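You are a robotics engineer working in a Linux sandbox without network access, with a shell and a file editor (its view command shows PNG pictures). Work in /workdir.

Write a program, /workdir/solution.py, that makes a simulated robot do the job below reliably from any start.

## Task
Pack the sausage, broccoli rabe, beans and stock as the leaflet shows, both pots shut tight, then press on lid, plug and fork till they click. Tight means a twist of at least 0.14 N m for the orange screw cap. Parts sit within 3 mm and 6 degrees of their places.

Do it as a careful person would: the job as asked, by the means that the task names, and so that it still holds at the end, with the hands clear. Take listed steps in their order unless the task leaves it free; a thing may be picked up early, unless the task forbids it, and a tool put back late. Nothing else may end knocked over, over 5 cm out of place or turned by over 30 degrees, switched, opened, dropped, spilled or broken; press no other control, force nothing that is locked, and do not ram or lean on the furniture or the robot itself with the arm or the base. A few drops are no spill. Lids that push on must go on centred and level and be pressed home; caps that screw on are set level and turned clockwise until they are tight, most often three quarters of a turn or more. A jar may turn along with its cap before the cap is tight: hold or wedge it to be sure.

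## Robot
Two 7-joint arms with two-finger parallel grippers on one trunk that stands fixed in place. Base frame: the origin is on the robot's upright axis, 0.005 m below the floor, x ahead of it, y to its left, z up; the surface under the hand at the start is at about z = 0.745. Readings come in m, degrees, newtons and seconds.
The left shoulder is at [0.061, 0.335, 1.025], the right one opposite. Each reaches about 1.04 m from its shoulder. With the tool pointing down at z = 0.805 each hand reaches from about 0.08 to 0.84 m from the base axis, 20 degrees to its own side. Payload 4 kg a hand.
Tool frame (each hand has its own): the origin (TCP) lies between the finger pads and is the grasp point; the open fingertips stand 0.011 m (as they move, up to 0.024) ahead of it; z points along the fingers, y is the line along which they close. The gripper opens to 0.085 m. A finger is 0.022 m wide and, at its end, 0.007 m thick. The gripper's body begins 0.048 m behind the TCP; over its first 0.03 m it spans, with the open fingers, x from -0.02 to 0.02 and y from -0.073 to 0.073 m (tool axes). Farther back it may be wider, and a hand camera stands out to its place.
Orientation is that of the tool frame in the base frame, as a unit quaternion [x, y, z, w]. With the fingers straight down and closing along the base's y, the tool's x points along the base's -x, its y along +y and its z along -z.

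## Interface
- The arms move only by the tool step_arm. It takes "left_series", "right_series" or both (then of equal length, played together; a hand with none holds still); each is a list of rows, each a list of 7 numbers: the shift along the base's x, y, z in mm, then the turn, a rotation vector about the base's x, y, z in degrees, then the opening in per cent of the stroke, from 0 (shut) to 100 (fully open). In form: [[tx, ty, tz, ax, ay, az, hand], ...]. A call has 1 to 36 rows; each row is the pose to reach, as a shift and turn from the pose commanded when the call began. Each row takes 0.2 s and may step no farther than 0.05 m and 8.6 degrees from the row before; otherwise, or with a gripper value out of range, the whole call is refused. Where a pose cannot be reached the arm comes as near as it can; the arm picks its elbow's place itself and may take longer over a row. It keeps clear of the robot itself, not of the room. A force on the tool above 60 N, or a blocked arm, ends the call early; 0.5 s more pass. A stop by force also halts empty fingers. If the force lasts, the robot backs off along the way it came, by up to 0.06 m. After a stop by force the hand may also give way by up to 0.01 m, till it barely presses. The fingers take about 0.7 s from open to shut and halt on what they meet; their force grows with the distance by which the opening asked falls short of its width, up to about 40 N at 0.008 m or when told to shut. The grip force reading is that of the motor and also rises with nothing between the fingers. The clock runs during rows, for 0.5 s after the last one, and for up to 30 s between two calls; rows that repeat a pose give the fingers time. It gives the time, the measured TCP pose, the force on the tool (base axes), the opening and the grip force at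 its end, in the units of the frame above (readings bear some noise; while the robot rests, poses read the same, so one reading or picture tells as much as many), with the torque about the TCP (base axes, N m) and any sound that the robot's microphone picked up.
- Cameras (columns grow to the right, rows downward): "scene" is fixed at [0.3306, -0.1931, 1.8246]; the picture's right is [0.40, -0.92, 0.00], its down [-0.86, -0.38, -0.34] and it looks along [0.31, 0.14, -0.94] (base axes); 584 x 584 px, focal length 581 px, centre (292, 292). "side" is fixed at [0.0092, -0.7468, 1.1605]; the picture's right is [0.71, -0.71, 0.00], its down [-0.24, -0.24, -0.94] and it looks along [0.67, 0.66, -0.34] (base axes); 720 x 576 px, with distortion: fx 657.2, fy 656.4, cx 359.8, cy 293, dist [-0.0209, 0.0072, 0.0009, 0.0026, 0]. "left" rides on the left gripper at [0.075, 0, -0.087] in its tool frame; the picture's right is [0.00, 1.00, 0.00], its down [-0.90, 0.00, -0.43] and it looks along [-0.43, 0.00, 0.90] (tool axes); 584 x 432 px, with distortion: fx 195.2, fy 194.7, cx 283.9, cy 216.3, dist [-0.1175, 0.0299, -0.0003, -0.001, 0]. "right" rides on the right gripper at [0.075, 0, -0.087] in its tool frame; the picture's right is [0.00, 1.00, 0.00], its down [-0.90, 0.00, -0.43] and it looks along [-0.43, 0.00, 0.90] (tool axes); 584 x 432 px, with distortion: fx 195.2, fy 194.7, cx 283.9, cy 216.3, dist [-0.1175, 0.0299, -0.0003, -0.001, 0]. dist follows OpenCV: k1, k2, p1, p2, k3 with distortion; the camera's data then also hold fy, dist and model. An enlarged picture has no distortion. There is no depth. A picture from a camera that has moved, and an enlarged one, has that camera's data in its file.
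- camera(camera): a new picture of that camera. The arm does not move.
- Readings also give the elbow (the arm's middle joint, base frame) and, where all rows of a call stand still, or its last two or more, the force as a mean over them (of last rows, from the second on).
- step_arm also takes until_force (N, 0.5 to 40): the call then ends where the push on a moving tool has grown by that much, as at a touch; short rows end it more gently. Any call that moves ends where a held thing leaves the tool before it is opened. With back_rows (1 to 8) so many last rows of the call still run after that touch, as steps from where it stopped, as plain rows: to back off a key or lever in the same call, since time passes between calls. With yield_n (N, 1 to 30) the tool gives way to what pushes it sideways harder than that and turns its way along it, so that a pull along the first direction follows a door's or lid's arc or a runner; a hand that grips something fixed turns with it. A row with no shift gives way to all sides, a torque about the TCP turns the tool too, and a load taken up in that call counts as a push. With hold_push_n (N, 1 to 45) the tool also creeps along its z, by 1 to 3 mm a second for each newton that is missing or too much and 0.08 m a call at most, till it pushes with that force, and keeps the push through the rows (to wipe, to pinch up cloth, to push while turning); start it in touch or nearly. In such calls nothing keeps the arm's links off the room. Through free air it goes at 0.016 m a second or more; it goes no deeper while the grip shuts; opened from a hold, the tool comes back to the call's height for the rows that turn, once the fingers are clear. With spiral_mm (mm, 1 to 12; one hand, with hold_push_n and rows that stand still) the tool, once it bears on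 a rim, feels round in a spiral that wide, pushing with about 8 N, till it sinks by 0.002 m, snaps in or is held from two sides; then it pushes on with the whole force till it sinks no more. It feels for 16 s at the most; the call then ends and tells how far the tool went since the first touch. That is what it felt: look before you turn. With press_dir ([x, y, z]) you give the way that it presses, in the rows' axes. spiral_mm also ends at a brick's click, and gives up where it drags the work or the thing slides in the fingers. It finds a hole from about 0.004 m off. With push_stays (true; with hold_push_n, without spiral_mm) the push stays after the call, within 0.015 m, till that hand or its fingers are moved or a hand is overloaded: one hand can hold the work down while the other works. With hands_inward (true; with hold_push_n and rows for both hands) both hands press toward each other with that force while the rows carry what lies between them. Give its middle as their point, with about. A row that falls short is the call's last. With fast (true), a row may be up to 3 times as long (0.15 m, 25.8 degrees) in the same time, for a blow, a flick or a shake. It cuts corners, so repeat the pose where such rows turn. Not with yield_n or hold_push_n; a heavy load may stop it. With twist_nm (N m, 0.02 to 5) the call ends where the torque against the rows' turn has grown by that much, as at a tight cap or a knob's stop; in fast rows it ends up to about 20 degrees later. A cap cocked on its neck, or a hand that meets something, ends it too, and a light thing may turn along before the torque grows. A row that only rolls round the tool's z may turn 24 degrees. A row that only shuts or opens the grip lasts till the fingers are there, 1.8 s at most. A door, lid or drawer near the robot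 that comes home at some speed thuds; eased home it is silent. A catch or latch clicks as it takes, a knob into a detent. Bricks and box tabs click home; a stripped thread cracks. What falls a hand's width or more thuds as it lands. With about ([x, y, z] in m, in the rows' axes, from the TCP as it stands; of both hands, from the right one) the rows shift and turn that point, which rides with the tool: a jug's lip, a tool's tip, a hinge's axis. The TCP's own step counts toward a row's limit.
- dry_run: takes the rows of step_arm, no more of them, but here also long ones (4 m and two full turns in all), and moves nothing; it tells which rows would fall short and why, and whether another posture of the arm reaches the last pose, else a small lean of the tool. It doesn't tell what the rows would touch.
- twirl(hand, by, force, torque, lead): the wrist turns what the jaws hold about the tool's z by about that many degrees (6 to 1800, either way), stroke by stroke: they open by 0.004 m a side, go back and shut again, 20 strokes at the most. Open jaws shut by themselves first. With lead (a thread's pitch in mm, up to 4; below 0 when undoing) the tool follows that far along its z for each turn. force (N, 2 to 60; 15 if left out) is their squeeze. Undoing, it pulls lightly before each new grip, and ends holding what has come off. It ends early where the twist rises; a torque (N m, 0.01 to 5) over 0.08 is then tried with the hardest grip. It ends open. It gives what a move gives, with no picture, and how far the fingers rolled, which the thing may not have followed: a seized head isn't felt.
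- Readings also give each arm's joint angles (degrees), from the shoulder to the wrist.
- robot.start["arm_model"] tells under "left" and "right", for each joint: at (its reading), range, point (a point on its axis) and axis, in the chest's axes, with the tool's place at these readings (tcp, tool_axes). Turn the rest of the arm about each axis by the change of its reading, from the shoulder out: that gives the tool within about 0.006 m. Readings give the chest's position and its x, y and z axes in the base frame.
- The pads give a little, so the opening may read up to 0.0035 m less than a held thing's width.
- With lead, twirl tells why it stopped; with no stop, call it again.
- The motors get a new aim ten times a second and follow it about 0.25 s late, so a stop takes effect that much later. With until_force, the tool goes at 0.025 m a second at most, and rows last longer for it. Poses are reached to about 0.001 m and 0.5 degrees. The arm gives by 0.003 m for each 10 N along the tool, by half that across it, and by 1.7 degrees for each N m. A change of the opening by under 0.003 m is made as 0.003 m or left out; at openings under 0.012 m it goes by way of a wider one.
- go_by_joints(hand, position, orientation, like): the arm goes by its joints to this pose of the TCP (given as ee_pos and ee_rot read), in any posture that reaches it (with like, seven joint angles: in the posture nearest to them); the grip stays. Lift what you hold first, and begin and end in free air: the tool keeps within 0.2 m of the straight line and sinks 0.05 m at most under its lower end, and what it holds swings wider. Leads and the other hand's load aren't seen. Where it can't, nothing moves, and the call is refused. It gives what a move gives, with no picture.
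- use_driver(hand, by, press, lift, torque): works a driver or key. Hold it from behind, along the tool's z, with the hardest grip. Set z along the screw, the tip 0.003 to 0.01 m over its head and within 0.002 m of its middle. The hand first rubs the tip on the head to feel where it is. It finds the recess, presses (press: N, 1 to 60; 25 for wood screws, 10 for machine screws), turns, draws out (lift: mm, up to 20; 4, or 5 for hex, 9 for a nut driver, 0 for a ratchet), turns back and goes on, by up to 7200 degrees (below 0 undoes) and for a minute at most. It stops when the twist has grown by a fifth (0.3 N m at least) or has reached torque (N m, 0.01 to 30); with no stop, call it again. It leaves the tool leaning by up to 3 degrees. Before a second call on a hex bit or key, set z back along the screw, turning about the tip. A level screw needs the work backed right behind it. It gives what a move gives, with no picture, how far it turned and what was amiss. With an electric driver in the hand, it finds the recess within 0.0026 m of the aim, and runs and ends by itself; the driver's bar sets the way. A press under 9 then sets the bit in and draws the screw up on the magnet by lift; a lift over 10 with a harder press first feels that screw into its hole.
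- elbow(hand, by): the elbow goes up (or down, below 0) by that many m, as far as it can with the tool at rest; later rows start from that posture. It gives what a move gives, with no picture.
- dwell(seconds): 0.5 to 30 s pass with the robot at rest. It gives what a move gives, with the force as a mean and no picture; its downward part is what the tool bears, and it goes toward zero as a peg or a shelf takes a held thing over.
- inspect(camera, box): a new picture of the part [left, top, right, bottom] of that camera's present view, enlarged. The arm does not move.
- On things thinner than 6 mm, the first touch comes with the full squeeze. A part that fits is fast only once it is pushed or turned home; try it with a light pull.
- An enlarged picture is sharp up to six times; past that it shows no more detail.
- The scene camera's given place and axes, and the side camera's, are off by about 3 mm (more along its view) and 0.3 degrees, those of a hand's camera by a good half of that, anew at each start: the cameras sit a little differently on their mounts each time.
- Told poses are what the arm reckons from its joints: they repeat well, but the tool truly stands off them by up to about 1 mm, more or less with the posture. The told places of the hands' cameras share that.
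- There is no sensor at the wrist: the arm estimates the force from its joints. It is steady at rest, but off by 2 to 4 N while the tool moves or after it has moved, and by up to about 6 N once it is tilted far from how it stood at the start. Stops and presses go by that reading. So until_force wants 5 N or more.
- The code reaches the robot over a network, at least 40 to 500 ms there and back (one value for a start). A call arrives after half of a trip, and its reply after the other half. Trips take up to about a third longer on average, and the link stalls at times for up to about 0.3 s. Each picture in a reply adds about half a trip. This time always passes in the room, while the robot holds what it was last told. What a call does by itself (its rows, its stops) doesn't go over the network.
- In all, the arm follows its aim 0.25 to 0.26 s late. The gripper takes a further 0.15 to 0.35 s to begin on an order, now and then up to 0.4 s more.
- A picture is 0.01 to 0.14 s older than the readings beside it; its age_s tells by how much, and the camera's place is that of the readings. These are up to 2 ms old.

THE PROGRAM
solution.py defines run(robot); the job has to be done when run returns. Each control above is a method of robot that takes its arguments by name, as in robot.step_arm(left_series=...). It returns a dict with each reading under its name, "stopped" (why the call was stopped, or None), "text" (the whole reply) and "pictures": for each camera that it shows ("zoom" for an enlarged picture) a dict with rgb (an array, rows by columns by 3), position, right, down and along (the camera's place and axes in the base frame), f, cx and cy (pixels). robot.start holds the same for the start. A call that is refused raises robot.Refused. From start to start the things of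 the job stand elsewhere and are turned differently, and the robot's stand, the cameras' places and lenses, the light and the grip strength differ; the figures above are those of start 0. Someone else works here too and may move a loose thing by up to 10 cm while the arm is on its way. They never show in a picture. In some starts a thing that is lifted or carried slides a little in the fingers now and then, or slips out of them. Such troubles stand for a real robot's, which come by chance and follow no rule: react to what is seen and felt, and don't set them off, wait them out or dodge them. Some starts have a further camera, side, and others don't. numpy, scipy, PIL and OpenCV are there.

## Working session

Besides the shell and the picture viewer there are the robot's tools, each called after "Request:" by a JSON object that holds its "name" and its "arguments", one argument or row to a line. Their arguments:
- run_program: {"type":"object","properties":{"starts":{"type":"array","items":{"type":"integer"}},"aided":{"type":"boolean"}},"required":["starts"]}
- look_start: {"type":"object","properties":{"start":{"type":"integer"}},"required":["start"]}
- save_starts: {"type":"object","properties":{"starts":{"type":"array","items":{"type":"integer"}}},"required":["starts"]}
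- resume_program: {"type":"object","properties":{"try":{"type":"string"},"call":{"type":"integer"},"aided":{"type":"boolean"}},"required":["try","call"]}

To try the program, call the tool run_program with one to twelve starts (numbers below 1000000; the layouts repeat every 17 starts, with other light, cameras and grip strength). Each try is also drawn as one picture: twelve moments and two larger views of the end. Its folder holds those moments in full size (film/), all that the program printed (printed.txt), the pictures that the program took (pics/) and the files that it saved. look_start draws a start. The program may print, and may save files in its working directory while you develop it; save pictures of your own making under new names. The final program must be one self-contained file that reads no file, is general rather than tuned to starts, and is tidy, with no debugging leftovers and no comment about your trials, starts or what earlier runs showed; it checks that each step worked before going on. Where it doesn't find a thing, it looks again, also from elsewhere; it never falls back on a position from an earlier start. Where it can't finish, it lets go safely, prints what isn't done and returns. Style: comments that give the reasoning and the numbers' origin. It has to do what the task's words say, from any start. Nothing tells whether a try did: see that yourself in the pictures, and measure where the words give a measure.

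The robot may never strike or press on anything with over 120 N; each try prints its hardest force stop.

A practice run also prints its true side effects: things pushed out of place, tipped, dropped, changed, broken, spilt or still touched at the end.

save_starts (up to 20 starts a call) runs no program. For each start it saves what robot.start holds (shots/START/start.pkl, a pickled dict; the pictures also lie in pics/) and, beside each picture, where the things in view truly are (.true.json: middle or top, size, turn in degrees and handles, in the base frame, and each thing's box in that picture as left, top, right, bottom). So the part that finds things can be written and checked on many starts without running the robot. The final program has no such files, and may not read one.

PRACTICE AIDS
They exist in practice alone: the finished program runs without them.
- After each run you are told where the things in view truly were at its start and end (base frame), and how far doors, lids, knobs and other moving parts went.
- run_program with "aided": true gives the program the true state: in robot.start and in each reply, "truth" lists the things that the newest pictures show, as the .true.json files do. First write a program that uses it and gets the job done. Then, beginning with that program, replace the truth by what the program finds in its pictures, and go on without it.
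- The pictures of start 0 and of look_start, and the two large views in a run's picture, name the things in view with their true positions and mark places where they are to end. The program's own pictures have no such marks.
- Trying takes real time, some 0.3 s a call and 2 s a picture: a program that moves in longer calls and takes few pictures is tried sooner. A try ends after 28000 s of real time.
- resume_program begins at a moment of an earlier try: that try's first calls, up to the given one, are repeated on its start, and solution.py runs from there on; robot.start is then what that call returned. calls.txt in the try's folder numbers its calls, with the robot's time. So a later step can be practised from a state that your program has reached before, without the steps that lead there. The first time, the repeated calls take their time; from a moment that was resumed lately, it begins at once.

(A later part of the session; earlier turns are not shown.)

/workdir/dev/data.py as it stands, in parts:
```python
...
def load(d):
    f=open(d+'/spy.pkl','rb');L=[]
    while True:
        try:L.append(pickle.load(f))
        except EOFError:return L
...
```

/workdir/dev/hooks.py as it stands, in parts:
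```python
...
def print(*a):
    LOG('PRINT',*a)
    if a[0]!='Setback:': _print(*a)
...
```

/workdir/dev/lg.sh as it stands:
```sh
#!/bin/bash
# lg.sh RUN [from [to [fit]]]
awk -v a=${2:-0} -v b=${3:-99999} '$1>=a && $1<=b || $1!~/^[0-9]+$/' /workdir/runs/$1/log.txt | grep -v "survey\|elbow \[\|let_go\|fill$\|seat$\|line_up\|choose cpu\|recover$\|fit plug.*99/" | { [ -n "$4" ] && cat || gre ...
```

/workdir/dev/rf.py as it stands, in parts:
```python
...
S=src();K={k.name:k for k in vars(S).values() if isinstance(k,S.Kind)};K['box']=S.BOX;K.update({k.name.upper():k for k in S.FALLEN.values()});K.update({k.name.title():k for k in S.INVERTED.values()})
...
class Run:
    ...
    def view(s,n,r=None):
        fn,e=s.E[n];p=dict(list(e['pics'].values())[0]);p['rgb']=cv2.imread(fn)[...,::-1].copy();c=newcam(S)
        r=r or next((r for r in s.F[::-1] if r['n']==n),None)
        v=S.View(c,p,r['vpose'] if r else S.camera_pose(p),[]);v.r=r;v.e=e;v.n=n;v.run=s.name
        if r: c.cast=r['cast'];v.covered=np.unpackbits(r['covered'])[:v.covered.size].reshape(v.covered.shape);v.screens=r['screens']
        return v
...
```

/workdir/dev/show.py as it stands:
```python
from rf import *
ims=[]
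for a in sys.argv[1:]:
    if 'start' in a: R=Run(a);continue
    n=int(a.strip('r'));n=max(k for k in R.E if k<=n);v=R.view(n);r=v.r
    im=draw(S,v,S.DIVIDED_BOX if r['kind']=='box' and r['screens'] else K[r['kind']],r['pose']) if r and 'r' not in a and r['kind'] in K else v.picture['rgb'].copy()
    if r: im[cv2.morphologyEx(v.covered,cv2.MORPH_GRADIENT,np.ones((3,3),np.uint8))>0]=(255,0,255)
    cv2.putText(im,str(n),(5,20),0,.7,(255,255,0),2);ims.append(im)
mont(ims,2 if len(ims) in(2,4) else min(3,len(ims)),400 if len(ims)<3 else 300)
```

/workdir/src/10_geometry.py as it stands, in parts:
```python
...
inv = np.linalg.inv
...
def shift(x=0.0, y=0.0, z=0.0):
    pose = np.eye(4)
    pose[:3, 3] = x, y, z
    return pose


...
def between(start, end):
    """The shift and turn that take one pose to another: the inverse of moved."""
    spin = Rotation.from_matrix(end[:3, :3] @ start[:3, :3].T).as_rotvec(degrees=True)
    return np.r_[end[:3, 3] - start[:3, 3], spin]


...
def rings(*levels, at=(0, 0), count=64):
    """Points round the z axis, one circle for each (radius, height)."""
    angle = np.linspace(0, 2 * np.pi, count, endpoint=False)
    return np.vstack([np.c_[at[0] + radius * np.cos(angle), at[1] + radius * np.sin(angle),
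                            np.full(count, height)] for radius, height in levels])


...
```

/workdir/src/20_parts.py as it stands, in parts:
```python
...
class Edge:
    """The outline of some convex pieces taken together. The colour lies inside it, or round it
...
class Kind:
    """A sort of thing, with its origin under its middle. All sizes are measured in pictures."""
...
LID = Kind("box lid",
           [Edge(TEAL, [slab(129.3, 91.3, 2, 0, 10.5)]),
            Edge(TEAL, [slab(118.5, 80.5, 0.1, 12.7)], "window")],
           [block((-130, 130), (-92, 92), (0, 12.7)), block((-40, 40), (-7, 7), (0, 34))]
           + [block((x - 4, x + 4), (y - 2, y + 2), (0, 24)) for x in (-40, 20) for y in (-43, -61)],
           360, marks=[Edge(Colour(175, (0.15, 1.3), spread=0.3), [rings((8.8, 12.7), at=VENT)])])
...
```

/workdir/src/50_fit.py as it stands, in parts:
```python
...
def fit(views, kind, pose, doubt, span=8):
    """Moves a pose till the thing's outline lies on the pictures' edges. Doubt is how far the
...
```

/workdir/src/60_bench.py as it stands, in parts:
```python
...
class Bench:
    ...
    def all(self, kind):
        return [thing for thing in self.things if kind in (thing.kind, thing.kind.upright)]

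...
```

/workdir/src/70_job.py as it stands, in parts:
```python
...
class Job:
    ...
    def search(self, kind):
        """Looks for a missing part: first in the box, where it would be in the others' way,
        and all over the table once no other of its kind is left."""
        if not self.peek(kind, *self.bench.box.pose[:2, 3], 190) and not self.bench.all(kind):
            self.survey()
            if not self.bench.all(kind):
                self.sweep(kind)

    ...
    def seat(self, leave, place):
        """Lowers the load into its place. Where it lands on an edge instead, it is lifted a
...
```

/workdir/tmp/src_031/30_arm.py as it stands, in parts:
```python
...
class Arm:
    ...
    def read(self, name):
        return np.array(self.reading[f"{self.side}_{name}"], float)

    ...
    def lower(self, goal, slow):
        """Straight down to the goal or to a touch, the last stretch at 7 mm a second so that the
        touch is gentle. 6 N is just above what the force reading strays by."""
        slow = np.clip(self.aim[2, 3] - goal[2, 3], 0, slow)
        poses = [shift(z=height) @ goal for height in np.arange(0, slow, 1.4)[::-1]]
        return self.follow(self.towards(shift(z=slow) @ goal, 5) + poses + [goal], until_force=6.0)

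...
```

```bash
cd /workdir/dev; python - <<'E'
import glob,re
for f in sorted(glob.glob('/workdir/runs/0[23]*/log.txt')):
    L=open(f).read().split('\n')
    for i,l in enumerate(L):
        if re.search(r' push 30 ',l):
            j=max(k for k in range(i) if 'lower ->' in L[k]);z=float(re.search(r'\[(.*?)\]',L[j])[1].split(',')[2])-3
            z0=float(l.split()[-1]);k=next((k for k in range(i,len(L)) if 'push ->' in L[k]),None)
            if k is None: continue
            z1=float(L[k].split('->')[1].split()[0]);click=any('heard' in x for x in L[j-3:k])
            e=[re.search(r'err \[(.*?)\]',x) for x in (next(x for x in L[i::-1] if 'fit box lid' in x),next(x for x in L[i::-1] if 'fit box #' in x and 'span 4' in x))]
            d=[round(float(a)-float(b),1) for a,b in zip(e[0][1].split(','),e[1][1].split(','))] if all(e) else None
            nx=[];
            for x in L[k:]:
                if 'pick =' in x: break
                if 'check ->' in x or 'touch ->' in x and len(nx)<2 or 'heard' in x or 'not clicked' in x: nx.append(re.sub(r'.*(->|heard|box lid)','',x).strip())
            print(f.split('/')[-2].replace('_start','/'),'touch %.1f after %.1f'%(z,z+z1-z0),'CLICK' if click else '',d,'' if click else nx[:3])
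E
```

```text
022/7 touch 1.0 after 1.1  [0.2, 1.0, -1.3] ['0.24 [-0.1, -0.7, 0.5, -0.1, -0.2, -0.1]', '0.74', ": snap']"]
023/3 touch 0.5 after -1.1 CLICK [-0.1, 0.5, -1.0] 
023/5 touch 1.1 after -0.2 CLICK [0.5, -0.4, -1.3] 
023/7 touch 0.9 after 0.8  [0.2, 0.4, -1.3] ['0.07 [0.1, -0.2, 0.8, 0.0, -0.3, 0.1]', '0.64', ": snap']"]
024/1 touch 0.4 after -1.0 CLICK [-0.7, 0.8, 0.0] 
024/11 touch 1.1 after -0.6 CLICK [0.1, 0.5, 0.2] 
024/7 touch 0.9 after 0.7  [0.5, -0.4, -0.5] ['0.08 [0.2, -0.1, 0.5, 0.0, -0.3, 0.1]', '1.05', ": snap']"]
025/1 touch 1.1 after -0.5 CLICK [-0.3, 0.5, 0.4] 
026/13 touch 4.8 after 2.9  [1.0, 0.5, 0.3] ['0.11 [0.1, 0.3, 0.8, -0.2, -0.2, -0.1]', '1.02', ": snap']"]
026/14 touch 6.4 after 1.8  [-0.5, 1.2, -0.8] ['0.11 [-0.3, 0.2, 1.0, 0.1, -0.2, 0.2]', '0.43', ": snap']"]
026/3 touch 7.3 after 7.1  [0.5, 1.7, -0.5] [": snap']", '0.16 [-0.5, -0.2, -0.2, -0.1, -0.1, 0.3]']
026/3 touch 0.8 after -0.6 CLICK [0.4, 0.0, -0.4] 
026/6 touch 0.6 after 0.6  [0.4, 0.6, 0.4] ['0.04 [-0.0, 0.1, 1.0, -0.1, -0.1, 0.2]', '0.28', ": snap']"]
026/9 touch 1.2 after -0.1 CLICK [-0.2, -0.1, -0.1] 
027/200 touch 1.1 after -0.5 CLICK [-0.5, 0.7, -0.7] 
027/201 touch 0.8 after -1.5 CLICK [0.5, 0.1, 0.4] 
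027/203 touch 4.6 after 1.3  [0.0, 0.7, -0.4] ['0.39 [0.3, -1.1, 0.5, -0.0, -0.3, -0.0]', '0.98', ": snap']"]
027/204 touch 0.8 after 0.7  [-0.2, -0.5, -0.1] ['0.08 [-0.1, 0.2, 0.3, -0.1, -0.1, -0.1]', '0.37 [-0.5, 1.0, 1.0, 0.1, 0.0, -0.1]', ": snap']"]
027/205 touch 1.5 after 1.7  [-0.8, 0.8, -0.2] ['0.11 [0.3, -0.2, 0.3, 0.4, -0.4, 0.1]', '0.65', ": snap']"]
027/206 touch 7.6 after -0.3 CLICK [-0.5, 0.9, -0.2] 
027/209 touch 0.5 after -0.8 CLICK [0.6, -1.8, -0.6] 
027/210 touch 0.8 after -0.3 CLICK [-0.8, 0.6, -0.7] 
027/211 touch 18.5 after 7.8  [0.3, 0.1, -0.8] ['0.17 [0.4, 0.3, 0.9, 0.2, -0.1, -0.2]', '1.12', ": snap']"]
027/211 touch 1.1 after 0.7  [0.1, 0.0, -1.0] ['0.17 [0.4, 0.3, 0.9, 0.2, -0.1, -0.2]', '1.12', ": snap']"]
032/299 touch 3.8 after 1.2  [-0.4, 0.4, -0.5] ['0.08 [-0.2, 0.2, 1.0, -0.1, 0.0, -0.1]', '0.28', ": snap']"]
032/300 touch 8.3 after 1.7  [0.2, 1.1, 0.0] ['0.48 [-0.4, -1.4, 0.9, -0.1, -0.2, 0.2]', '1.32', ": snap']"]
032/301 touch 0.4 after -0.8 CLICK [0.2, 0.3, 0.4] 
032/302 touch 0.8 after 1.1  [0.1, 0.5, -0.8] ['0.12 [-0.1, 0.4, 1.1, 0.0, -0.1, 0.0]', '1.31', ": snap']"]
032/303 touch 3.4 after 3.7  [-0.5, 0.5, -0.8] ['0.41 [0.2, -1.0, 3.4, -2.4, -0.3, -0.1]', '3.32', 'has not clicked']
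032/303 touch 0.9 after -0.5 CLICK [0.2, 0.4, -0.8] 
032/304 touch 3.9 after 3.7  [1.2, 1.1, 0.1] ['0.47 [-0.9, 1.1, 2.6, -0.2, -0.9, 0.2]', '4.16', 'has not clicked']
032/305 touch 1.3 after 1.1  [-0.2, 1.0, -0.7] ['0.15 [0.4, 0.3, 1.1, -0.2, -0.1, -0.1]', '1.21', ": snap']"]
032/306 touch 0.6 after 0.9  [-0.3, 0.9, -0.7] ['0.14 [-0.3, -0.3, 0.8, 0.2, -0.0, -0.1]', '0.37 [-0.8, 0.8, 0.9, 0.1, 0.0, -0.1]', ": snap']"]
032/307 touch 6.8 after 1.8  [0.3, -0.3, 0.2] ['0.3 [-0.8, -0.4, 0.0, 0.4, -0.4, 0.1]', '0.59', ": snap']"]
032/308 touch 1.0 after 0.9  [-0.4, 0.4, -0.4] ['0.2 [0.6, 0.1, 1.1, -0.1, -0.1, 0.2]', '1.03', ": snap']"]
032/309 touch 0.5 after 0.8  [-0.4, 0.4, 0.0] ['0.09 [0.3, 0.1, 0.7, 0.0, -0.2, 0.1]', '1.22', ": snap']"]
032/310 touch 1.0 after -0.2 CLICK [-0.3, 0.3, -0.4] 
```

```bash
cd /workdir/dev; cat sum.py; for s in 299 300 301 302 303 305 306 307 308 309 310; do echo -n "$s: "; grep -c "torque grew" ../runs/032_start$s/log.txt | tr '\n' ' '; grep "tighten" ../runs/032_start$s/log.txt | sed 's/, / /g; s/\.0//g' | tr '\n' ' '; echo; done; cat spy.py | head -40
```

```text
"""sum.py RUNPREFIX: one line per start"""
import sys,glob,re
for d in sorted(glob.glob('/workdir/runs/%s*'%sys.argv[1]),key=lambda d:int(d.split('start')[1])):
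    o=[]
    for l in open(d+'/log.txt'):
        t=l.split()[0] if l.split() else ''
        if m:=re.search(r'===== (\w\w\w).* (left|right) cost ([\d.]+)',l): o.append('%s/%s%.0f'%(m[1],m[2][0],float(m[3])))
        elif m:=re.search(r'check -> ([\d.]+)',l): o.append('=%.1f'%float(m[1]))
        elif m:=re.search(r'PRINT (.*)',l): o.append('[%s %s]'%(t,m[1].replace('Setback: ','').replace('the ','')[:200 if 'JUDGE' in l else 60]))
        elif m:=re.search(r'examine -> (\w\w\w).* z ([-\d.]+)(?: err \[(.*)\] yaw (\S+) tilt (\S+))?',l): o.append('E:%s(z%.0f%s)'%(m[1],float(m[2]),' e%.0f t%s'%(sum(float(x)**2 for x in m[3].split(','))**.5,m[5]) if m[3] else ''))
        elif l.endswith(' drag\n'): o.append('DRAG')
        elif l.endswith(' peek\n'): o.append('k')
        elif 'REPLAN' in l: o.append('?')
        elif 'hand_over' in l: o.append('HAND')
        elif 'slide_box' in l: o.append('SLIDE')
        elif 'set_down' in l: o.append('>')
        elif 'snap' in l: o.append('*')
        elif 'heard' in l: o.append('(%s %s)'%(t,re.search(r"heard: ([^']*)",l)[1]))
        elif ' press ' in l: o.append('p')
        elif 'torque grew' in l: o.append('T')
        elif ' sweep' in l: o.append('SWEEP')
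        elif 'CRASH' in l: o.append('CRASH '+' '.join(re.sub(r'File.*line|[~^]+','',x).strip() for x in open(d+'/log.txt').readlines()[-6:]))
        elif 'step_arm' in l and ('reach' in l or 'blocked' in l or 'left the' in l or 'force' in l): o.append('(%s %s)'%(t,re.search('reach|blocked|left the|force',l)[0]))
    s=' '.join(o).replace(' =','=').replace(' *','*');s=re.sub(r'(\[\d+ ([^\]]*)\])( \[\d+ \2\])+',r'\1+',s)
    for a,b in [(r' \w\w\w/[lr]\d+\*?=0\.[0-5]( T| p\*)?','.'),(r'(left|right) arm was stopped: ',''),(r'\(\d+ left the\) (\[\d+) stopped in row (\d+)[^\]]*',r'\1 SLIP \2'),('is not where it was seen','lost'),('does not show in its place','notshown'),('does not go into its place','nogo'),('a soft thud','thud'),('( k)+',' k'),('no grip gets (.*?) to its place',r'nogrip \1'),('something is in way of fingers at','blocked'),('is nowhere to be seen','nowhere'),(' sau bro sau bro sau bro bea sto gre ora box plu for',''),('broccoli rabe','bro'),('divider','div'),('sausage','sau'),(r'\[\d+ Not done[^\]]*\]','NOTDONE')]: s=re.sub(a,b,s)
    s=re.sub(r'(\S+ \[\d+ ([^\]]*)\])( \S+ \[\d+ \2\])+',r'\1++',s)
    print(d.split('start')[1],'(L%d)'%(int(d.split('start')[1])%17),s)
299: 1   775 tighten ('chick' [89 -41 26] 55) ('orang' [89 -41 49] -122)   848   tighten -> ('chick' [89 -42 26] 35) ('orang' [89 -42 45] 145) 
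300: 1   613 tighten ('chick' [89 -42 26] 95) ('orang' [89 -42 48] -172)   682   tighten -> ('chick' [90 -42 26] 83) ('orang' [90 -42 45] 100) 
301: 1   693 tighten ('chick' [90 -42 26] 46) ('orang' [90 -42 48] 4)   759   tighten -> ('chick' [88 -44 26] 36) ('orang' [88 -44 45] -86) 
302: 1   665 tighten ('chick' [90 -42 26] 43) ('orang' [90 -42 49] -34)   730   tighten -> ('chick' [89 -42 26] 34) ('orang' [89 -42 45] -119) 
303: 1   471 tighten ('chick' [88 -43 26] 128) ('orang' [88 -43 49] -18)   535   tighten -> ('chick' [87 -42 26] 118) ('orang' [87 -42 45] -106) 
305: 1   659 tighten ('chick' [90 -42 26] 46) ('orang' [90 -42 49] 80)   725   tighten -> ('chick' [89 -43 26] 37) ('orang' [89 -43 45] -13) 
306: 1   802 tighten ('chick' [90 -41 26] -4) ('orang' [90 -41 48] -59)   869   tighten -> ('chick' [90 -41 26] -15) ('orang' [90 -41 45] -146) 
307: 1  1205 tighten ('chick' [88 -42 26] 152) ('orang' [88 -42 49] -155)  1270   tighten -> ('chick' [88 -42 26] 138) ('orang' [88 -42 45] 117) 
308: 1   709 tighten ('chick' [89 -42 26] -123) ('orang' [89 -42 49] -29)   782   tighten -> ('chick' [89 -42 26] -136) ('orang' [89 -42 45] -116) 
309: 1   620 tighten ('chick' [89 -43 26] 131) ('orang' [89 -43 48] -57)   689   tighten -> ('chick' [88 -43 26] 118) ('orang' [88 -43 45] -143) 
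310: 1   699 tighten ('chick' [88 -44 26] -101) ('orang' [88 -44 48] -13)   768   tighten -> ('chick' [88 -44 26] -119) ('orang' [88 -44 45] -89) 
# ---- development wrapper
import pickle as _pk, time as _time, traceback as _tb, builtins as _bi
_log=open('log.txt','w')
def LOG(*a): _bi.print('%5.0f'%_Spy.t,*[np.round(x,1).tolist() if isinstance(x,np.ndarray) else round(float(x),2) if isinstance(x,(float,np.floating)) else x for x in a],file=_log,flush=True)
class _Spy:
    t=0;truth=None;me=None
    def __init__(s,r): s.r=r;s.start=r.start;s.Refused=r.Refused;s.n=0;s.last=r.start;s.f=open('spy.pkl','wb');_Spy.me=s;s.tag=''
    def __getattr__(s,name):
        def call(**k):
            try: o=getattr(s.r,name)(**k)
            except s.r.Refused as e: LOG('REFUSED',name,str(e)[:200]);raise
            s.n+=1
            if 'left_ee_pos' in o:
                s.last=o;_Spy.t=o['time_s']
                x=[l.split('; the commanded')[0] for l in o['text'].split('\n') if not l.startswith(('left_','right_','chest','time_s','stops so')) and 'joints allow' not in l and 'as much as was asked' not in l and l]
                if x: LOG('   #%d'%s.n,name,x)
            _pk.dump(dict(n=s.n,name=name,tag=s.tag,args=k,text=o['text'],truth=o.get('truth'),pics={c:{a:b for a,b in p.items() if a!='rgb'} for c,p in (o.get('pictures') or {}).items()},reading={a:b for a,b in s.last.items() if a.startswith(('left_','right_','time'))}),s.f);s.f.flush()
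            if o.get('truth') and o.get('pictures'): _Spy.truth=o['truth']
            return o
        return call
_run=run
def run(robot):
    try: _run(_Spy(robot))
    except Exception: LOG('CRASH',_tb.format_exc())
    LOG('cpu',_time.process_time())
```

```bash
cd /workdir/dev; export OMP_NUM_THREADS=1; python - <<'E'
from rf import *
for s in range(299,311):
    L=[e for e in load('/workdir/runs/032_start%d'%s) if e['tag']=='tighten' and e['name']=='step_arm'];o=[]
    for a,e in zip(L,L[1:]):
        if 'twist_nm' in e['args']:
            h='left' if 'left_series' in e['args'] else 'right';r=e['reading'];q=a['reading']
            ang=(S.Rotation.from_quat(r[h+'_ee_rot'])*S.Rotation.from_quat(q[h+'_ee_rot']).inv()).as_rotvec(degrees=True)[2]
            o.append('Mz %.2f->%.2f Fz %.0f->%.0f turn %.0f/%d'%(q[h+'_moment'][2],r[h+'_moment'][2],q[h+'_wrist_force'][2],r[h+'_wrist_force'][2],ang,7*len(e['args'][h+'_series'])))
    print(s,' | '.join(o))
E
```

```text
299 Mz -0.15->0.16 Fz 34->3 turn -4/112
300 Mz -0.07->-0.07 Fz 36->1 turn -6/147
301 Mz 0.19->0.11 Fz 40->2 turn -14/147
302 Mz 0.17->0.06 Fz 34->2 turn -9/147
303 Mz 0.02->0.08 Fz 37->4 turn -8/147
304 Mz 0.05->-0.12 Fz 39->4 turn -3/147 | Mz -0.01->0.01 Fz 38->2 turn -6/147
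305 Mz 0.04->0.02 Fz 36->1 turn -14/147
306 Mz 0.13->0.01 Fz 39->1 turn -7/147
307 Mz -0.10->-0.10 Fz 33->3 turn -6/147
308 Mz -0.06->-0.03 Fz 39->2 turn -4/147
309 Mz 0.03->0.03 Fz 40->3 turn -5/147
310 Mz 0.05->0.12 Fz 40->5 turn -2/147
```

```bash
cd /workdir/dev; python - <<'E'
import glob,re,numpy as np
for f in sorted(glob.glob('/workdir/runs/0[23][27]*/log.txt')):
    s=open(f).read()
    for m in re.finditer(r' tighten \(.*?tighten ->',s,re.S):
        print(f.split('/')[-2][-3:],np.round(3+np.cumsum([float(x) for x in re.findall(r'touch -> (\S+)',m[0])]),1).tolist(),'left' if 'left the' in m[0] else '',end='; ')
E
echo; ./lg.sh 032_start300 820 1000 fit | grep -v "fit rate" | cut -c1-120 | awk '/push 20/{next} {print}' | head -60; ./lg.sh 032_start299 1030 1060
```

```text
rt7 [2.3, 1.1, 0.0, -1.4] ; 200 [3.2, 2.1, 0.7, -0.2] ; 201 [2.3, 1.3, 0.1, -1.2] ; 203 [2.9, 1.6, 0.5, -0.5] ; 204 [2.6, 1.3, 0.1, -1.1] ; 205 [3.2, 1.8, 0.8, -0.4] ; 206 [2.8, 1.4, 0.1, -0.9] ; 209 [3.2, 1.8, 0.7, -0.3, -0.6] left; 210 [4.2, 2.7, 1.5, 0.3] ; 211 [2.9, 1.7, 0.5, -0.7] ; 299 [3.9, 3.0, 2.1, 1.4, 0.4] ; 300 [3.1, 1.9, 0.7, -0.3] ; 301 [3.2, 1.9, 0.8, -0.4] ; 302 [3.7, 2.6, 1.3, 0.1] ; 303 [2.8, 1.4, 0.3, -0.7] ; 304 [2.6, 1.5, 0.0, -0.7, -0.9] left; 305 [3.7, 2.4, 1.4, 0.1] ; 306 [2.8, 1.5, 0.2, -1.0] ; 307 [2.8, 1.6, 0.6, -0.8] ; 308 [2.9, 2.0, 0.6, -0.4] ; 309 [2.8, 1.9, 0.4, -0.6] ; 310 [2.9, 1.7, 0.4, -0.7] ; 
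 820 fit plug #469 1 span 8 sup 1.0 d [0.1 0 0.1 0 0 0] err [1.0 -0.1 0.4] tilt 0/0
 824 lower -> False [-0.1 -0.1 5.8 0.2 -0.2 0.1] F [0.2 0.8 1.7] gap 14.0
 826 push -> 834.0 [1.0 0.8 2.8]
 827 fit plug #475 1 span 8 sup 1.0 d [0.1 -0.1 0.1 0 0 0] err [1.6 0.1 0.2] tilt 0/0
 831 lower -> False [0.4 0.2 6.0 -0.2 0.1 0.4] F [0.8 0 1.6] gap 14.0
 833 push -> 834.3 [2.0 -0.3 1.5]
 838 lower -> False [0.1 -0.5 5.8 0.1 -0.5 -0.3] F [0.4 -0.7 2.6] gap 14.0
 840 push -> 833.9 [0.4 -0.7 4.4]
 844 lower -> False [0.3 0.1 5.9 -0.4 -0.1 0.3] F [0.9 -0.6 1.4] gap 14.0
 847 push -> 833.9 [1.3 -0.7 3.0]
 851 lower -> False [0.8 0.5 5.8 -0.4 -0.1 0.3] F [0.6 -0.2 0.9] gap 14.0
 854 push -> 833.9 [0.4 -0.7 2.4]
 858 lower -> False [0.2 0.3 5.9 0.2 0.1 -0.2] F [0.4 -0.1 0.5] gap 14.0
 861 push -> 834.0 [0.8 -0.1 2.1]
 865 lower -> False [-0.2 -0.9 5.8 0.3 0 -0.2] F [-0.4 -0.1 0.5] gap 14.0
 868 push -> 834.0 [0.6 0.1 0.8]
 872 lower -> False [-0.7 0.3 7.9 0 -0.4 0.3] F [-0.1 0.7 1.7] gap 14.0
 874 push -> 836.0 [0 0.2 1.7]
 878 lower -> False [0.4 -0.1 7.9 0.2 0.5 -0.2] F [0.3 1.1 2.4] gap 14.0
 881 push -> 836.0 [0.5 0.9 2.3]
 885 lower -> False [0.1 0 7.6 -0.4 -0.1 0.1] F [0.4 -0.1 1.9] gap 14.0
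 888 push -> 835.7 [0.3 0.2 1.8]
 892 lower -> False [0.2 0.1 7.7 0 0.2 0.1] F [0.6 -0.2 2.4] gap 14.0
 895 push -> 835.8 [0.7 -0.3 2.5]
 899 lower -> False [-0.4 0.2 5.9 0.1 -0.1 -0.2] F [0.6 1.2 3.1] gap 14.0
 902 push -> 834.0 [0.9 0.4 4.1]
 906 lower -> False [-0.2 0.2 7.5 0.1 -0.1 -0.2] F [0.3 0.5 2.3] gap 14.0
 909 push -> 835.6 [0.8 0.4 2.3]
 910 PRINT Setback: the plug does not go into its place
 911 fit plug #537 1 span 8 sup 1.0 d [0.2 0 0.2 0 0 0] err [1.2 0.1 0.3] tilt 0/2
 911 set_down
 921 lower -> True [0.5 -0.3 1.9 -0.3 0.1 0.5] F [0.4 1.4 5.6] gap 14.0
 933 pick ===== plug left cost 1.28 [-34.7 444.2 775.4 -0.3 -0.1 3.9] [-9.6 657.8 831.5 0 0 5.0]
 943 fit plug #552 1 span 8 sup 0.98 d [0 -0.5 -2.4 -0.3 -1.3 1.3] err [-0.1 -0.6 -1.0] tilt 1/0
 943 fit plug #552 1 span 4 sup 0.98 d [-0.3 0.2 -0.3 0 0 1.1] err [0.3 -0.9 0.3] tilt 0/0
 948 lower -> True [-0.1 0.3 0.1 -0.3 -0.1 -0.2] F [0.3 0.4 1.1] gap 40.4
 948 fit plug #556 1 span 4 sup 0.98 d [0.3 0.4 0 0 0 0.1] err [0.6 -0.5 0.5] tilt 0/0
 948 fit plug #556 2 span 4 sup 0.97 d [0.3 0.1 0.2 0 0 -0.4] err [0.6 -0.8 0.7] tilt 0/0
 950 lower -> True [0 0.4 0.5 -0.3 -0.1 0.2] F [0.3 0.5 1.5] gap 40.4
 952 pick -> gap 14.0 F 38.3 cost 1.57 [-34.8 445.1 774.7 0 0 6.0] drop 0
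 957 fit plug #561 1 span 8 sup 1.0 d [-0.3 0.1 -0.2 0 0.1 0] err [1.3 -0.5 0.7] tilt 0/0
 957 fit box lid #562 1 span 4 sup 0.92 d [-1.3 -3.1 0.2 0 0 0.1] err [0.7 -1.7 -1.4] yaw 1 tilt 0/0
 962 lower -> False [0.9 0 5.4 0.2 -0.1 -0.1] F [0 -0.1 2.2] gap 14.0
 964 push -> 834.5 [0 -0.1 1.6]
 966 fit plug #568 1 span 8 sup 1.0 d [0.2 0 0.2 0 0 0] err [1.1 0.4 0.7] tilt 0/0
 969 lower -> False [0.1 -0.7 5.7 0.1 -0.3 -0.1] F [0.3 -0.1 1.8] gap 14.0
 972 push -> 834.4 [0.5 0.2 3.6]
 973 fit plug #574 1 span 8 sup 1.0 d [0 0 0 0 0 0] err [1.4 -0.2 0] tilt 0/0
 976 lower -> False [0.5 0.1 5.8 0.1 -0.3 -0.1] F [-0.5 0.5 2.1] gap 14.0
 979 push -> 834.4 [-0.3 0.8 3.8]
 983 lower -> False [0 -0.1 5.9 0 -0.3 -0.1] F [-0.2 0.7 1.6] gap 14.0
 986 push -> 834.6 [0.1 1.1 2.9]
 990 lower -> False [0.2 0.3 5.8 0 -0.3 -0.1] F [-0.8 0.3 1.0] gap 14.0
 992 push -> 834.5 [-1.0 0.6 1.3]
 996 lower -> False [0.8 -0.5 5.6 -0.1 0.2 -0.1] F [-0.2 1.0 1.5] gap 14.0
 999 push -> 834.4 [0.8 1.1 1.2]
 1035 lower -> False [-0.1 -0.2 10.4 0.1 0 0.1] F [0 -0.8 1.4] gap 14.1
 1035 push 22 828.5
 1036 #570 step_arm ['heard: snap']
 1038 push -> 827.0 [0.2 0.3 2.0]
 1042 check -> 0.24 [0.7 0 1.7 -0.1 0.8 0.4]
 1050 REFUSED go_by_joints it found no way there; nothing moved
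 1050 PRINT Setback: it found no way there; nothing moved
 1050 PRINT JUDGE 16
 1050 cpu 80.73
```

```bash
cd /workdir/dev; export OMP_NUM_THREADS=1; ./lg.sh 032_start300 745 826 fit | grep "fit box\|check" | cut -c1-120; python show.py 032_start300 470 562
```

```text
 750 fit box lid #423 1 span 8 sup 0.96 d [-1.3 -0.2 -0.8 -0.3 0.2 0.1] err [0 -0.7 -1.2] tilt 0/0
 750 fit box lid #423 1 span 8 sup 0.96 d [-1.3 -0.2 -0.8 -0.3 0.2 0.1] err [0 -0.7 -1.2] yaw 180 tilt 0/0
 750 fit box lid #423 1 span 4 sup 0.96 d [-0.2 0.2 -0.6 0 0 0] err [-0.2 -0.9 -1.1] tilt 0/0
 756 fit box lid #427 1 span 4 sup 0.99 d [-0.1 0.3 -0.6 0 0 0] err [-0.3 -0.6 -1.0] tilt 0/0
 756 fit box lid #427 2 span 4 sup 0.96 d [-0.1 0.2 -0.6 0 0 0] err [-0.3 -0.7 -1.1] tilt 0/0
 764 fit box lid #432 1 span 8 sup 0.76 d [0 0.4 -0.2 -0.1 0 0.1] err [0.2 -1.2 -0.9] tilt 0/0
 764 fit box lid #432 1 span 16 sup 0.74 d [-0.1 0.9 -0.2 -0.5 -0.1 0.4] err [0.1 -0.5 -0.9] yaw 1 tilt 1/0
 764 fit box #433 1 span 4 sup 0.93 d [-1.0 -0.3 0.1 0 0 0.1] err [-0.1 -1.6 -0.9] tilt 0/0
 776 fit box lid #441 1 span 8 sup 0.88 d [-1.4 0.2 0.9 -0.2 0.1 0.2] err [0.5 -0.3 -1.1] tilt 0/0
 776 check -> 0.48 [-0.4 -1.4 0.9 -0.1 -0.2 0.2]
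 812 fit box lid #463 1 span 4 sup 0.93 d [-0.9 -1.0 0.3 0 0 0.1] err [1.0 -1.6 -1.6] tilt 0/0
```

View /tmp/s.png

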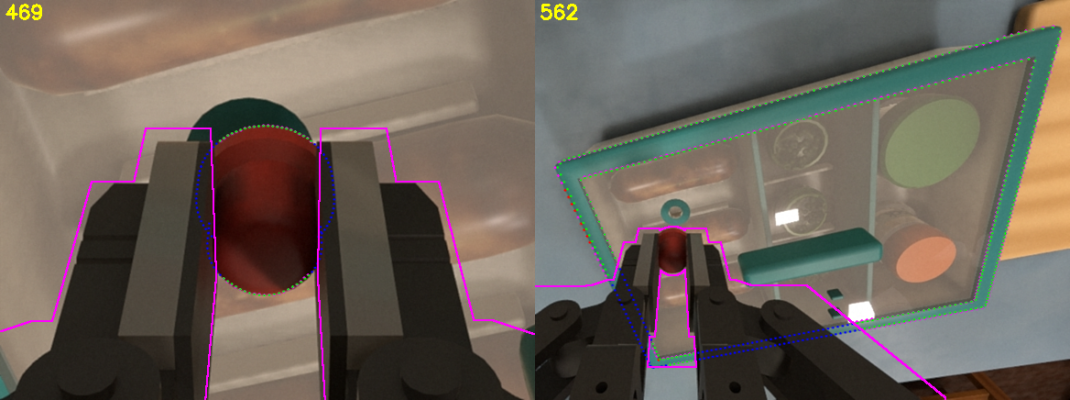

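```bash
cd /workdir/dev; export OMP_NUM_THREADS=1; python - <<'E'
from rf import *
c=S.LID.marks[0].colour
V=S.Kind('vent',[S.Edge(c,[S.rings((8.8,0))])],[]);V2=S.Kind('vent',[S.Edge(c,[S.rings((8.8,0))]),S.Edge(c,[S.rings((4.1,0))],'window')],[])
for d in sorted(glob.glob('/workdir/runs/027*')+glob.glob('/workdir/runs/032*')):
    R=Run(d);F=R.F
    for i,r in enumerate(F[:-1]):
        if r['kind']=='plug' and r['tag']=='measure_load' and F[i+1]['kind']=='box lid':
            n=F[i+1]['n'];q=max((x for x in F if x['n']==n),key=lambda x:x['sup']);v=R.view(n,q);P=q['pose']@S.shift(*S.VENT,12.7);o=[]
            for k in(V,V2):
                Q,s=S.fit([v],k,P,(4,4,.01,.01,.01,.01),4);o+=[S.between(P,Q)[:2],round(s,2)]
            pushes=sum(1 for e in R.L if e['n']>n and e['tag']=='seat' and 'until_force' in e['args'])-1
            print(R.name[-3:],*o,'tries',pushes,'lidsup %.2f'%q['sup'])
E
```

```text
200 [0.7 0.1] 1.0 [0.7 0.1] 0.98 tries 7 lidsup 0.93
201 [ 0.1 -0. ] 1.0 [ 0.1 -0. ] 1.0 tries 1 lidsup 1.00
203 [0.3 0.3] 1.0 [0.4 0.3] 1.0 tries 2 lidsup 0.97
204 [0.1 0.1] 1.0 [-0.  0.] 1.0 tries 1 lidsup 1.00
205 [-0.1  0. ] 1.0 [-0.2  0. ] 1.0 tries 1 lidsup 0.96
206 [0.8 0.3] 1.0 [0.8 0.3] 1.0 tries 1 lidsup 0.88
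209 [ 0.7 -0. ] 1.0 [0.6 0. ] 0.95 tries 2 lidsup 0.92
210 [0.9 0.3] 1.0 [0.9 0.3] 0.98 tries 1 lidsup 0.92
211 [0.5 0. ] 1.0 [0.4 0.1] 1.0 tries 1 lidsup 0.92
299 [ 0.3 -0.2] 1.0 [ 0.2 -0.2] 1.0 tries 1 lidsup 0.91
300 [0.3 1.6] 1.0 [0.3 1.6] 0.89 tries 22 lidsup 0.93
300 [0.3 1.5] 1.0 [0.3 1.5] 0.87 tries 8 lidsup 0.92
300 [0.3 1.3] 0.61 [0.3 1.3] 0.42 tries 0 lidsup 0.94
301 [0.2 1.2] 1.0 [0.2 1.2] 1.0 tries 2 lidsup 0.91
302 [0.6 0.5] 1.0 [0.5 0.5] 1.0 tries 1 lidsup 0.92
303 [-0.  0.] 1.0 [-0.1  0.1] 1.0 tries 1 lidsup 0.99
305 [-0.1  0.1] 1.0 [-0.1  0.1] 1.0 tries 1 lidsup 0.78
306 [-0.1  0. ] 1.0 [-0.1  0. ] 1.0 tries 1 lidsup 1.00
307 [-0.  0.] 1.0 [-0.1  0. ] 1.0 tries 2 lidsup 0.98
308 [0.8 0.2] 1.0 [0.8 0.2] 1.0 tries 1 lidsup 0.86
309 [ 0.6 -0.1] 1.0 [ 0.6 -0.1] 1.0 tries 1 lidsup 0.87
310 [0.3 0.1] 1.0 [0.3 0.1] 0.84 tries 2 lidsup 0.90
```

```bash
cd /workdir/dev; cat > seats.py <<'E'
"""touch / after-push heights per seat"""
from rf import *
import re
out={}
for f in sorted(sum((glob.glob('/workdir/runs/%s*/log.txt'%p) for p in sys.argv[1:]),[])):
    for blk in open(f).read().split('pick ===== ')[1:]:
        name=blk[:5].lower();m=re.search(r'\n *\d+ seat.*?(let_go|Setback)',blk,re.S)
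        if not m or name in('sausa','brocc'): continue
        o=[]
        for l in m[0].split('\n'):
            if 'lower ->' in l: z=float(re.search(r'\[(.*?)\]',l)[1].split(',')[2])-3;o.append('%.1f'%z)
            elif 'push ->' in l: o[-1]+='>%.1f'%(z+float(l.split('->')[1].split()[0])-z0)
            elif ' push ' in l: z0=float(l.split()[-1])
            elif 'heard' in l and o: o[-1]+='*'
        t=re.search(r'press_home.*?touch -> (\S+)',blk,re.S)
        out.setdefault(name,[]).append(','.join(o[:8])+('(p%.1f)'%float(t[1]) if t else ''))
for k,v in out.items(): print(k,':',' | '.join(v),'\n')
E
python seats.py 027 032
```

```text
divid : -0.4 | 0.6 | 0.2 | 0.3 | -1.0 | -0.8 | -0.6 | -1.0 | 0.9 | 0.5 | -1.5 | -1.1 | -0.9 | 0.3 | 0.1 | 0.3 | 0.5 | 1.0 | 2.5 | 0.2 | 0.1 | 0.4 | -0.1 | -0.6 | 1.0 | -0.4 | -0.6 | 0.2 | -0.7 | 4.7 | -0.7 | 0.3 | -0.5 | -0.5 | 3.1 | 0.0 | -0.2 | 0.3 | -1.3 | 0.0 | 0.4 | 0.6 | 0.0 | 0.3 | 0.1 | 0.2 | -0.3 | -1.5 

stock : 1.1 | 0.6 | 1.9 | 0.1 | 0.9 | 1.1 | 1.1 | 0.3 | 2.2 | 1.2 | 1.1 | 1.4 | 0.2 | 1.0 | 1.5 | 0.6 | 0.6 | 0.5 | 1.3 | 0.8 | 1.2 | 0.2 

bean  : 0.3 | 0.3 | 0.7 | 0.1 | 0.9 | 0.5 | 0.5 | 1.0 | 0.5 | 2.2 | 1.1 | 1.4 | 0.2 | 0.6 | 0.5 | 0.2 | 0.7 | 0.3 | 0.9 | 0.4 | 0.3 | 0.1 

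orang : 4.8 | 3.0 | 3.9 | 9.1,3.0 | 9.2,9.5,9.0,9.1,3.6 | 3.2 | 3.7 | 4.1 | 9.1,9.1,9.5,10.0,2.8 | 3.8 | 3.7 | 3.6 | 3.5 | 7.6,3.5 | 2.9 | 3.7 | 3.2 | 8.4,3.7 | 3.2 | 3.5 | 3.3 

green : 1.2*>-8.5 | 8.6>1.5(p0.0) | 10.4>6.5,9.8>2.2(p0.7) | 0.3*>-2.0 | 2.5>1.8(p0.9) | 1.5>-1.5(p0.8) | 8.9>2.5(p1.8) | 9.8>1.6(p1.6) | 1.2>-0.6(p0.6) | 1.7>-4.9(p1.0) | 10.4>2.0(p1.4) | 1.1>1.3(p0.6) | 1.8>1.7(p1.8) | 1.0>0.9(p0.6) | 1.5>-3.1(p0.9) | 9.9>1.8(p1.3) | 8.5>0.8(p-0.2) | 1.1*>-2.8 | 1.6>1.1(p0.8) | 10.3>-1.3(p0.6) | 1.4*>-0.6 

box l : 1.1*>-0.5 | 0.8*>-1.5 | 4.6>1.3(p1.0) | 0.8>0.7(p0.3) | 1.5>1.7(p0.7) | 7.6*>-0.3 | 0.5*>-0.8 | 0.8*>-0.3 | 18.5>7.8,1.1>0.7(p1.1) | 3.8>1.2(p0.3) | 8.3>1.7(p1.3) | 0.4*>-0.8 | 0.8>1.1(p1.3) | 3.4>3.7(p3.3) | 0.9*>-0.5 | 3.9>3.7(p4.2) | 1.3>1.1(p1.2) | 0.6>0.9(p0.3) | 6.8>1.8(p0.6) | 1.0>0.9(p1.0) | 0.5>0.8(p1.2) | 1.0*>-0.2 

plug  : 1.1>1.0(p0.5) | 1.1*>-0.4 | 1.3*>0.2 | 0.3*>-0.9 | 0.5*>-0.5 | 1.2>1.1(p0.7) | 0.8*>-0.5 | 1.0>1.0(p0.9) | 2.3>2.2(p0.9) | 1.2*>-0.1 | 4.9>4.7,2.8>2.8,3.0>3.2,2.8>2.8,2.9>2.8,2.8>2.8,2.9>2.9,2.8>2.9 | 2.4>2.5,2.7>2.6,2.8>2.6,2.9>2.8,2.8>2.7,2.6>2.6,2.7>2.9,2.6>2.5(p1.4) | 1.5>1.5(p0.8) | 1.4>1.7(p1.6) | 1.4>1.2(p-0.2) | 1.5*>0.1 | 0.5*>-0.8 | 1.1>1.2(p-0.1) | 1.2>1.2(p0.2) | 1.7>1.7(p1.2) | 1.4*>0.4 

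fork  : 8.6>6.4,9.3>6.7,9.1>7.9,8.6>8.5,8.3>8.6,8.5>8.5,8.7>5.9(p0.7) | 3.0*>1.4 | 8.9>8.5,1.7*>0.2 | 1.3>1.5(p0.8) | 1.1*>0.0 | 1.0>1.1(p0.5) | 8.4>6.7,1.4>1.3(p0.5) | 2.1>2.0(p0.9) | 1.5>1.7(p0.6) | 7.4*>5.9 | 8.5>4.7(p0.8) | 8.0>7.8,1.5>1.3(p0.5) | 1.9>1.8(p0.8) | 8.7>5.6(p-0.1) | 1.8>2.1(p0.9) | 1.6*>0.3 | 8.2>8.6,1.4*>0.3 | 1.6*>0.2 | 1.6*>0.0 | 9.8>7.0,2.8*>0.3 
```

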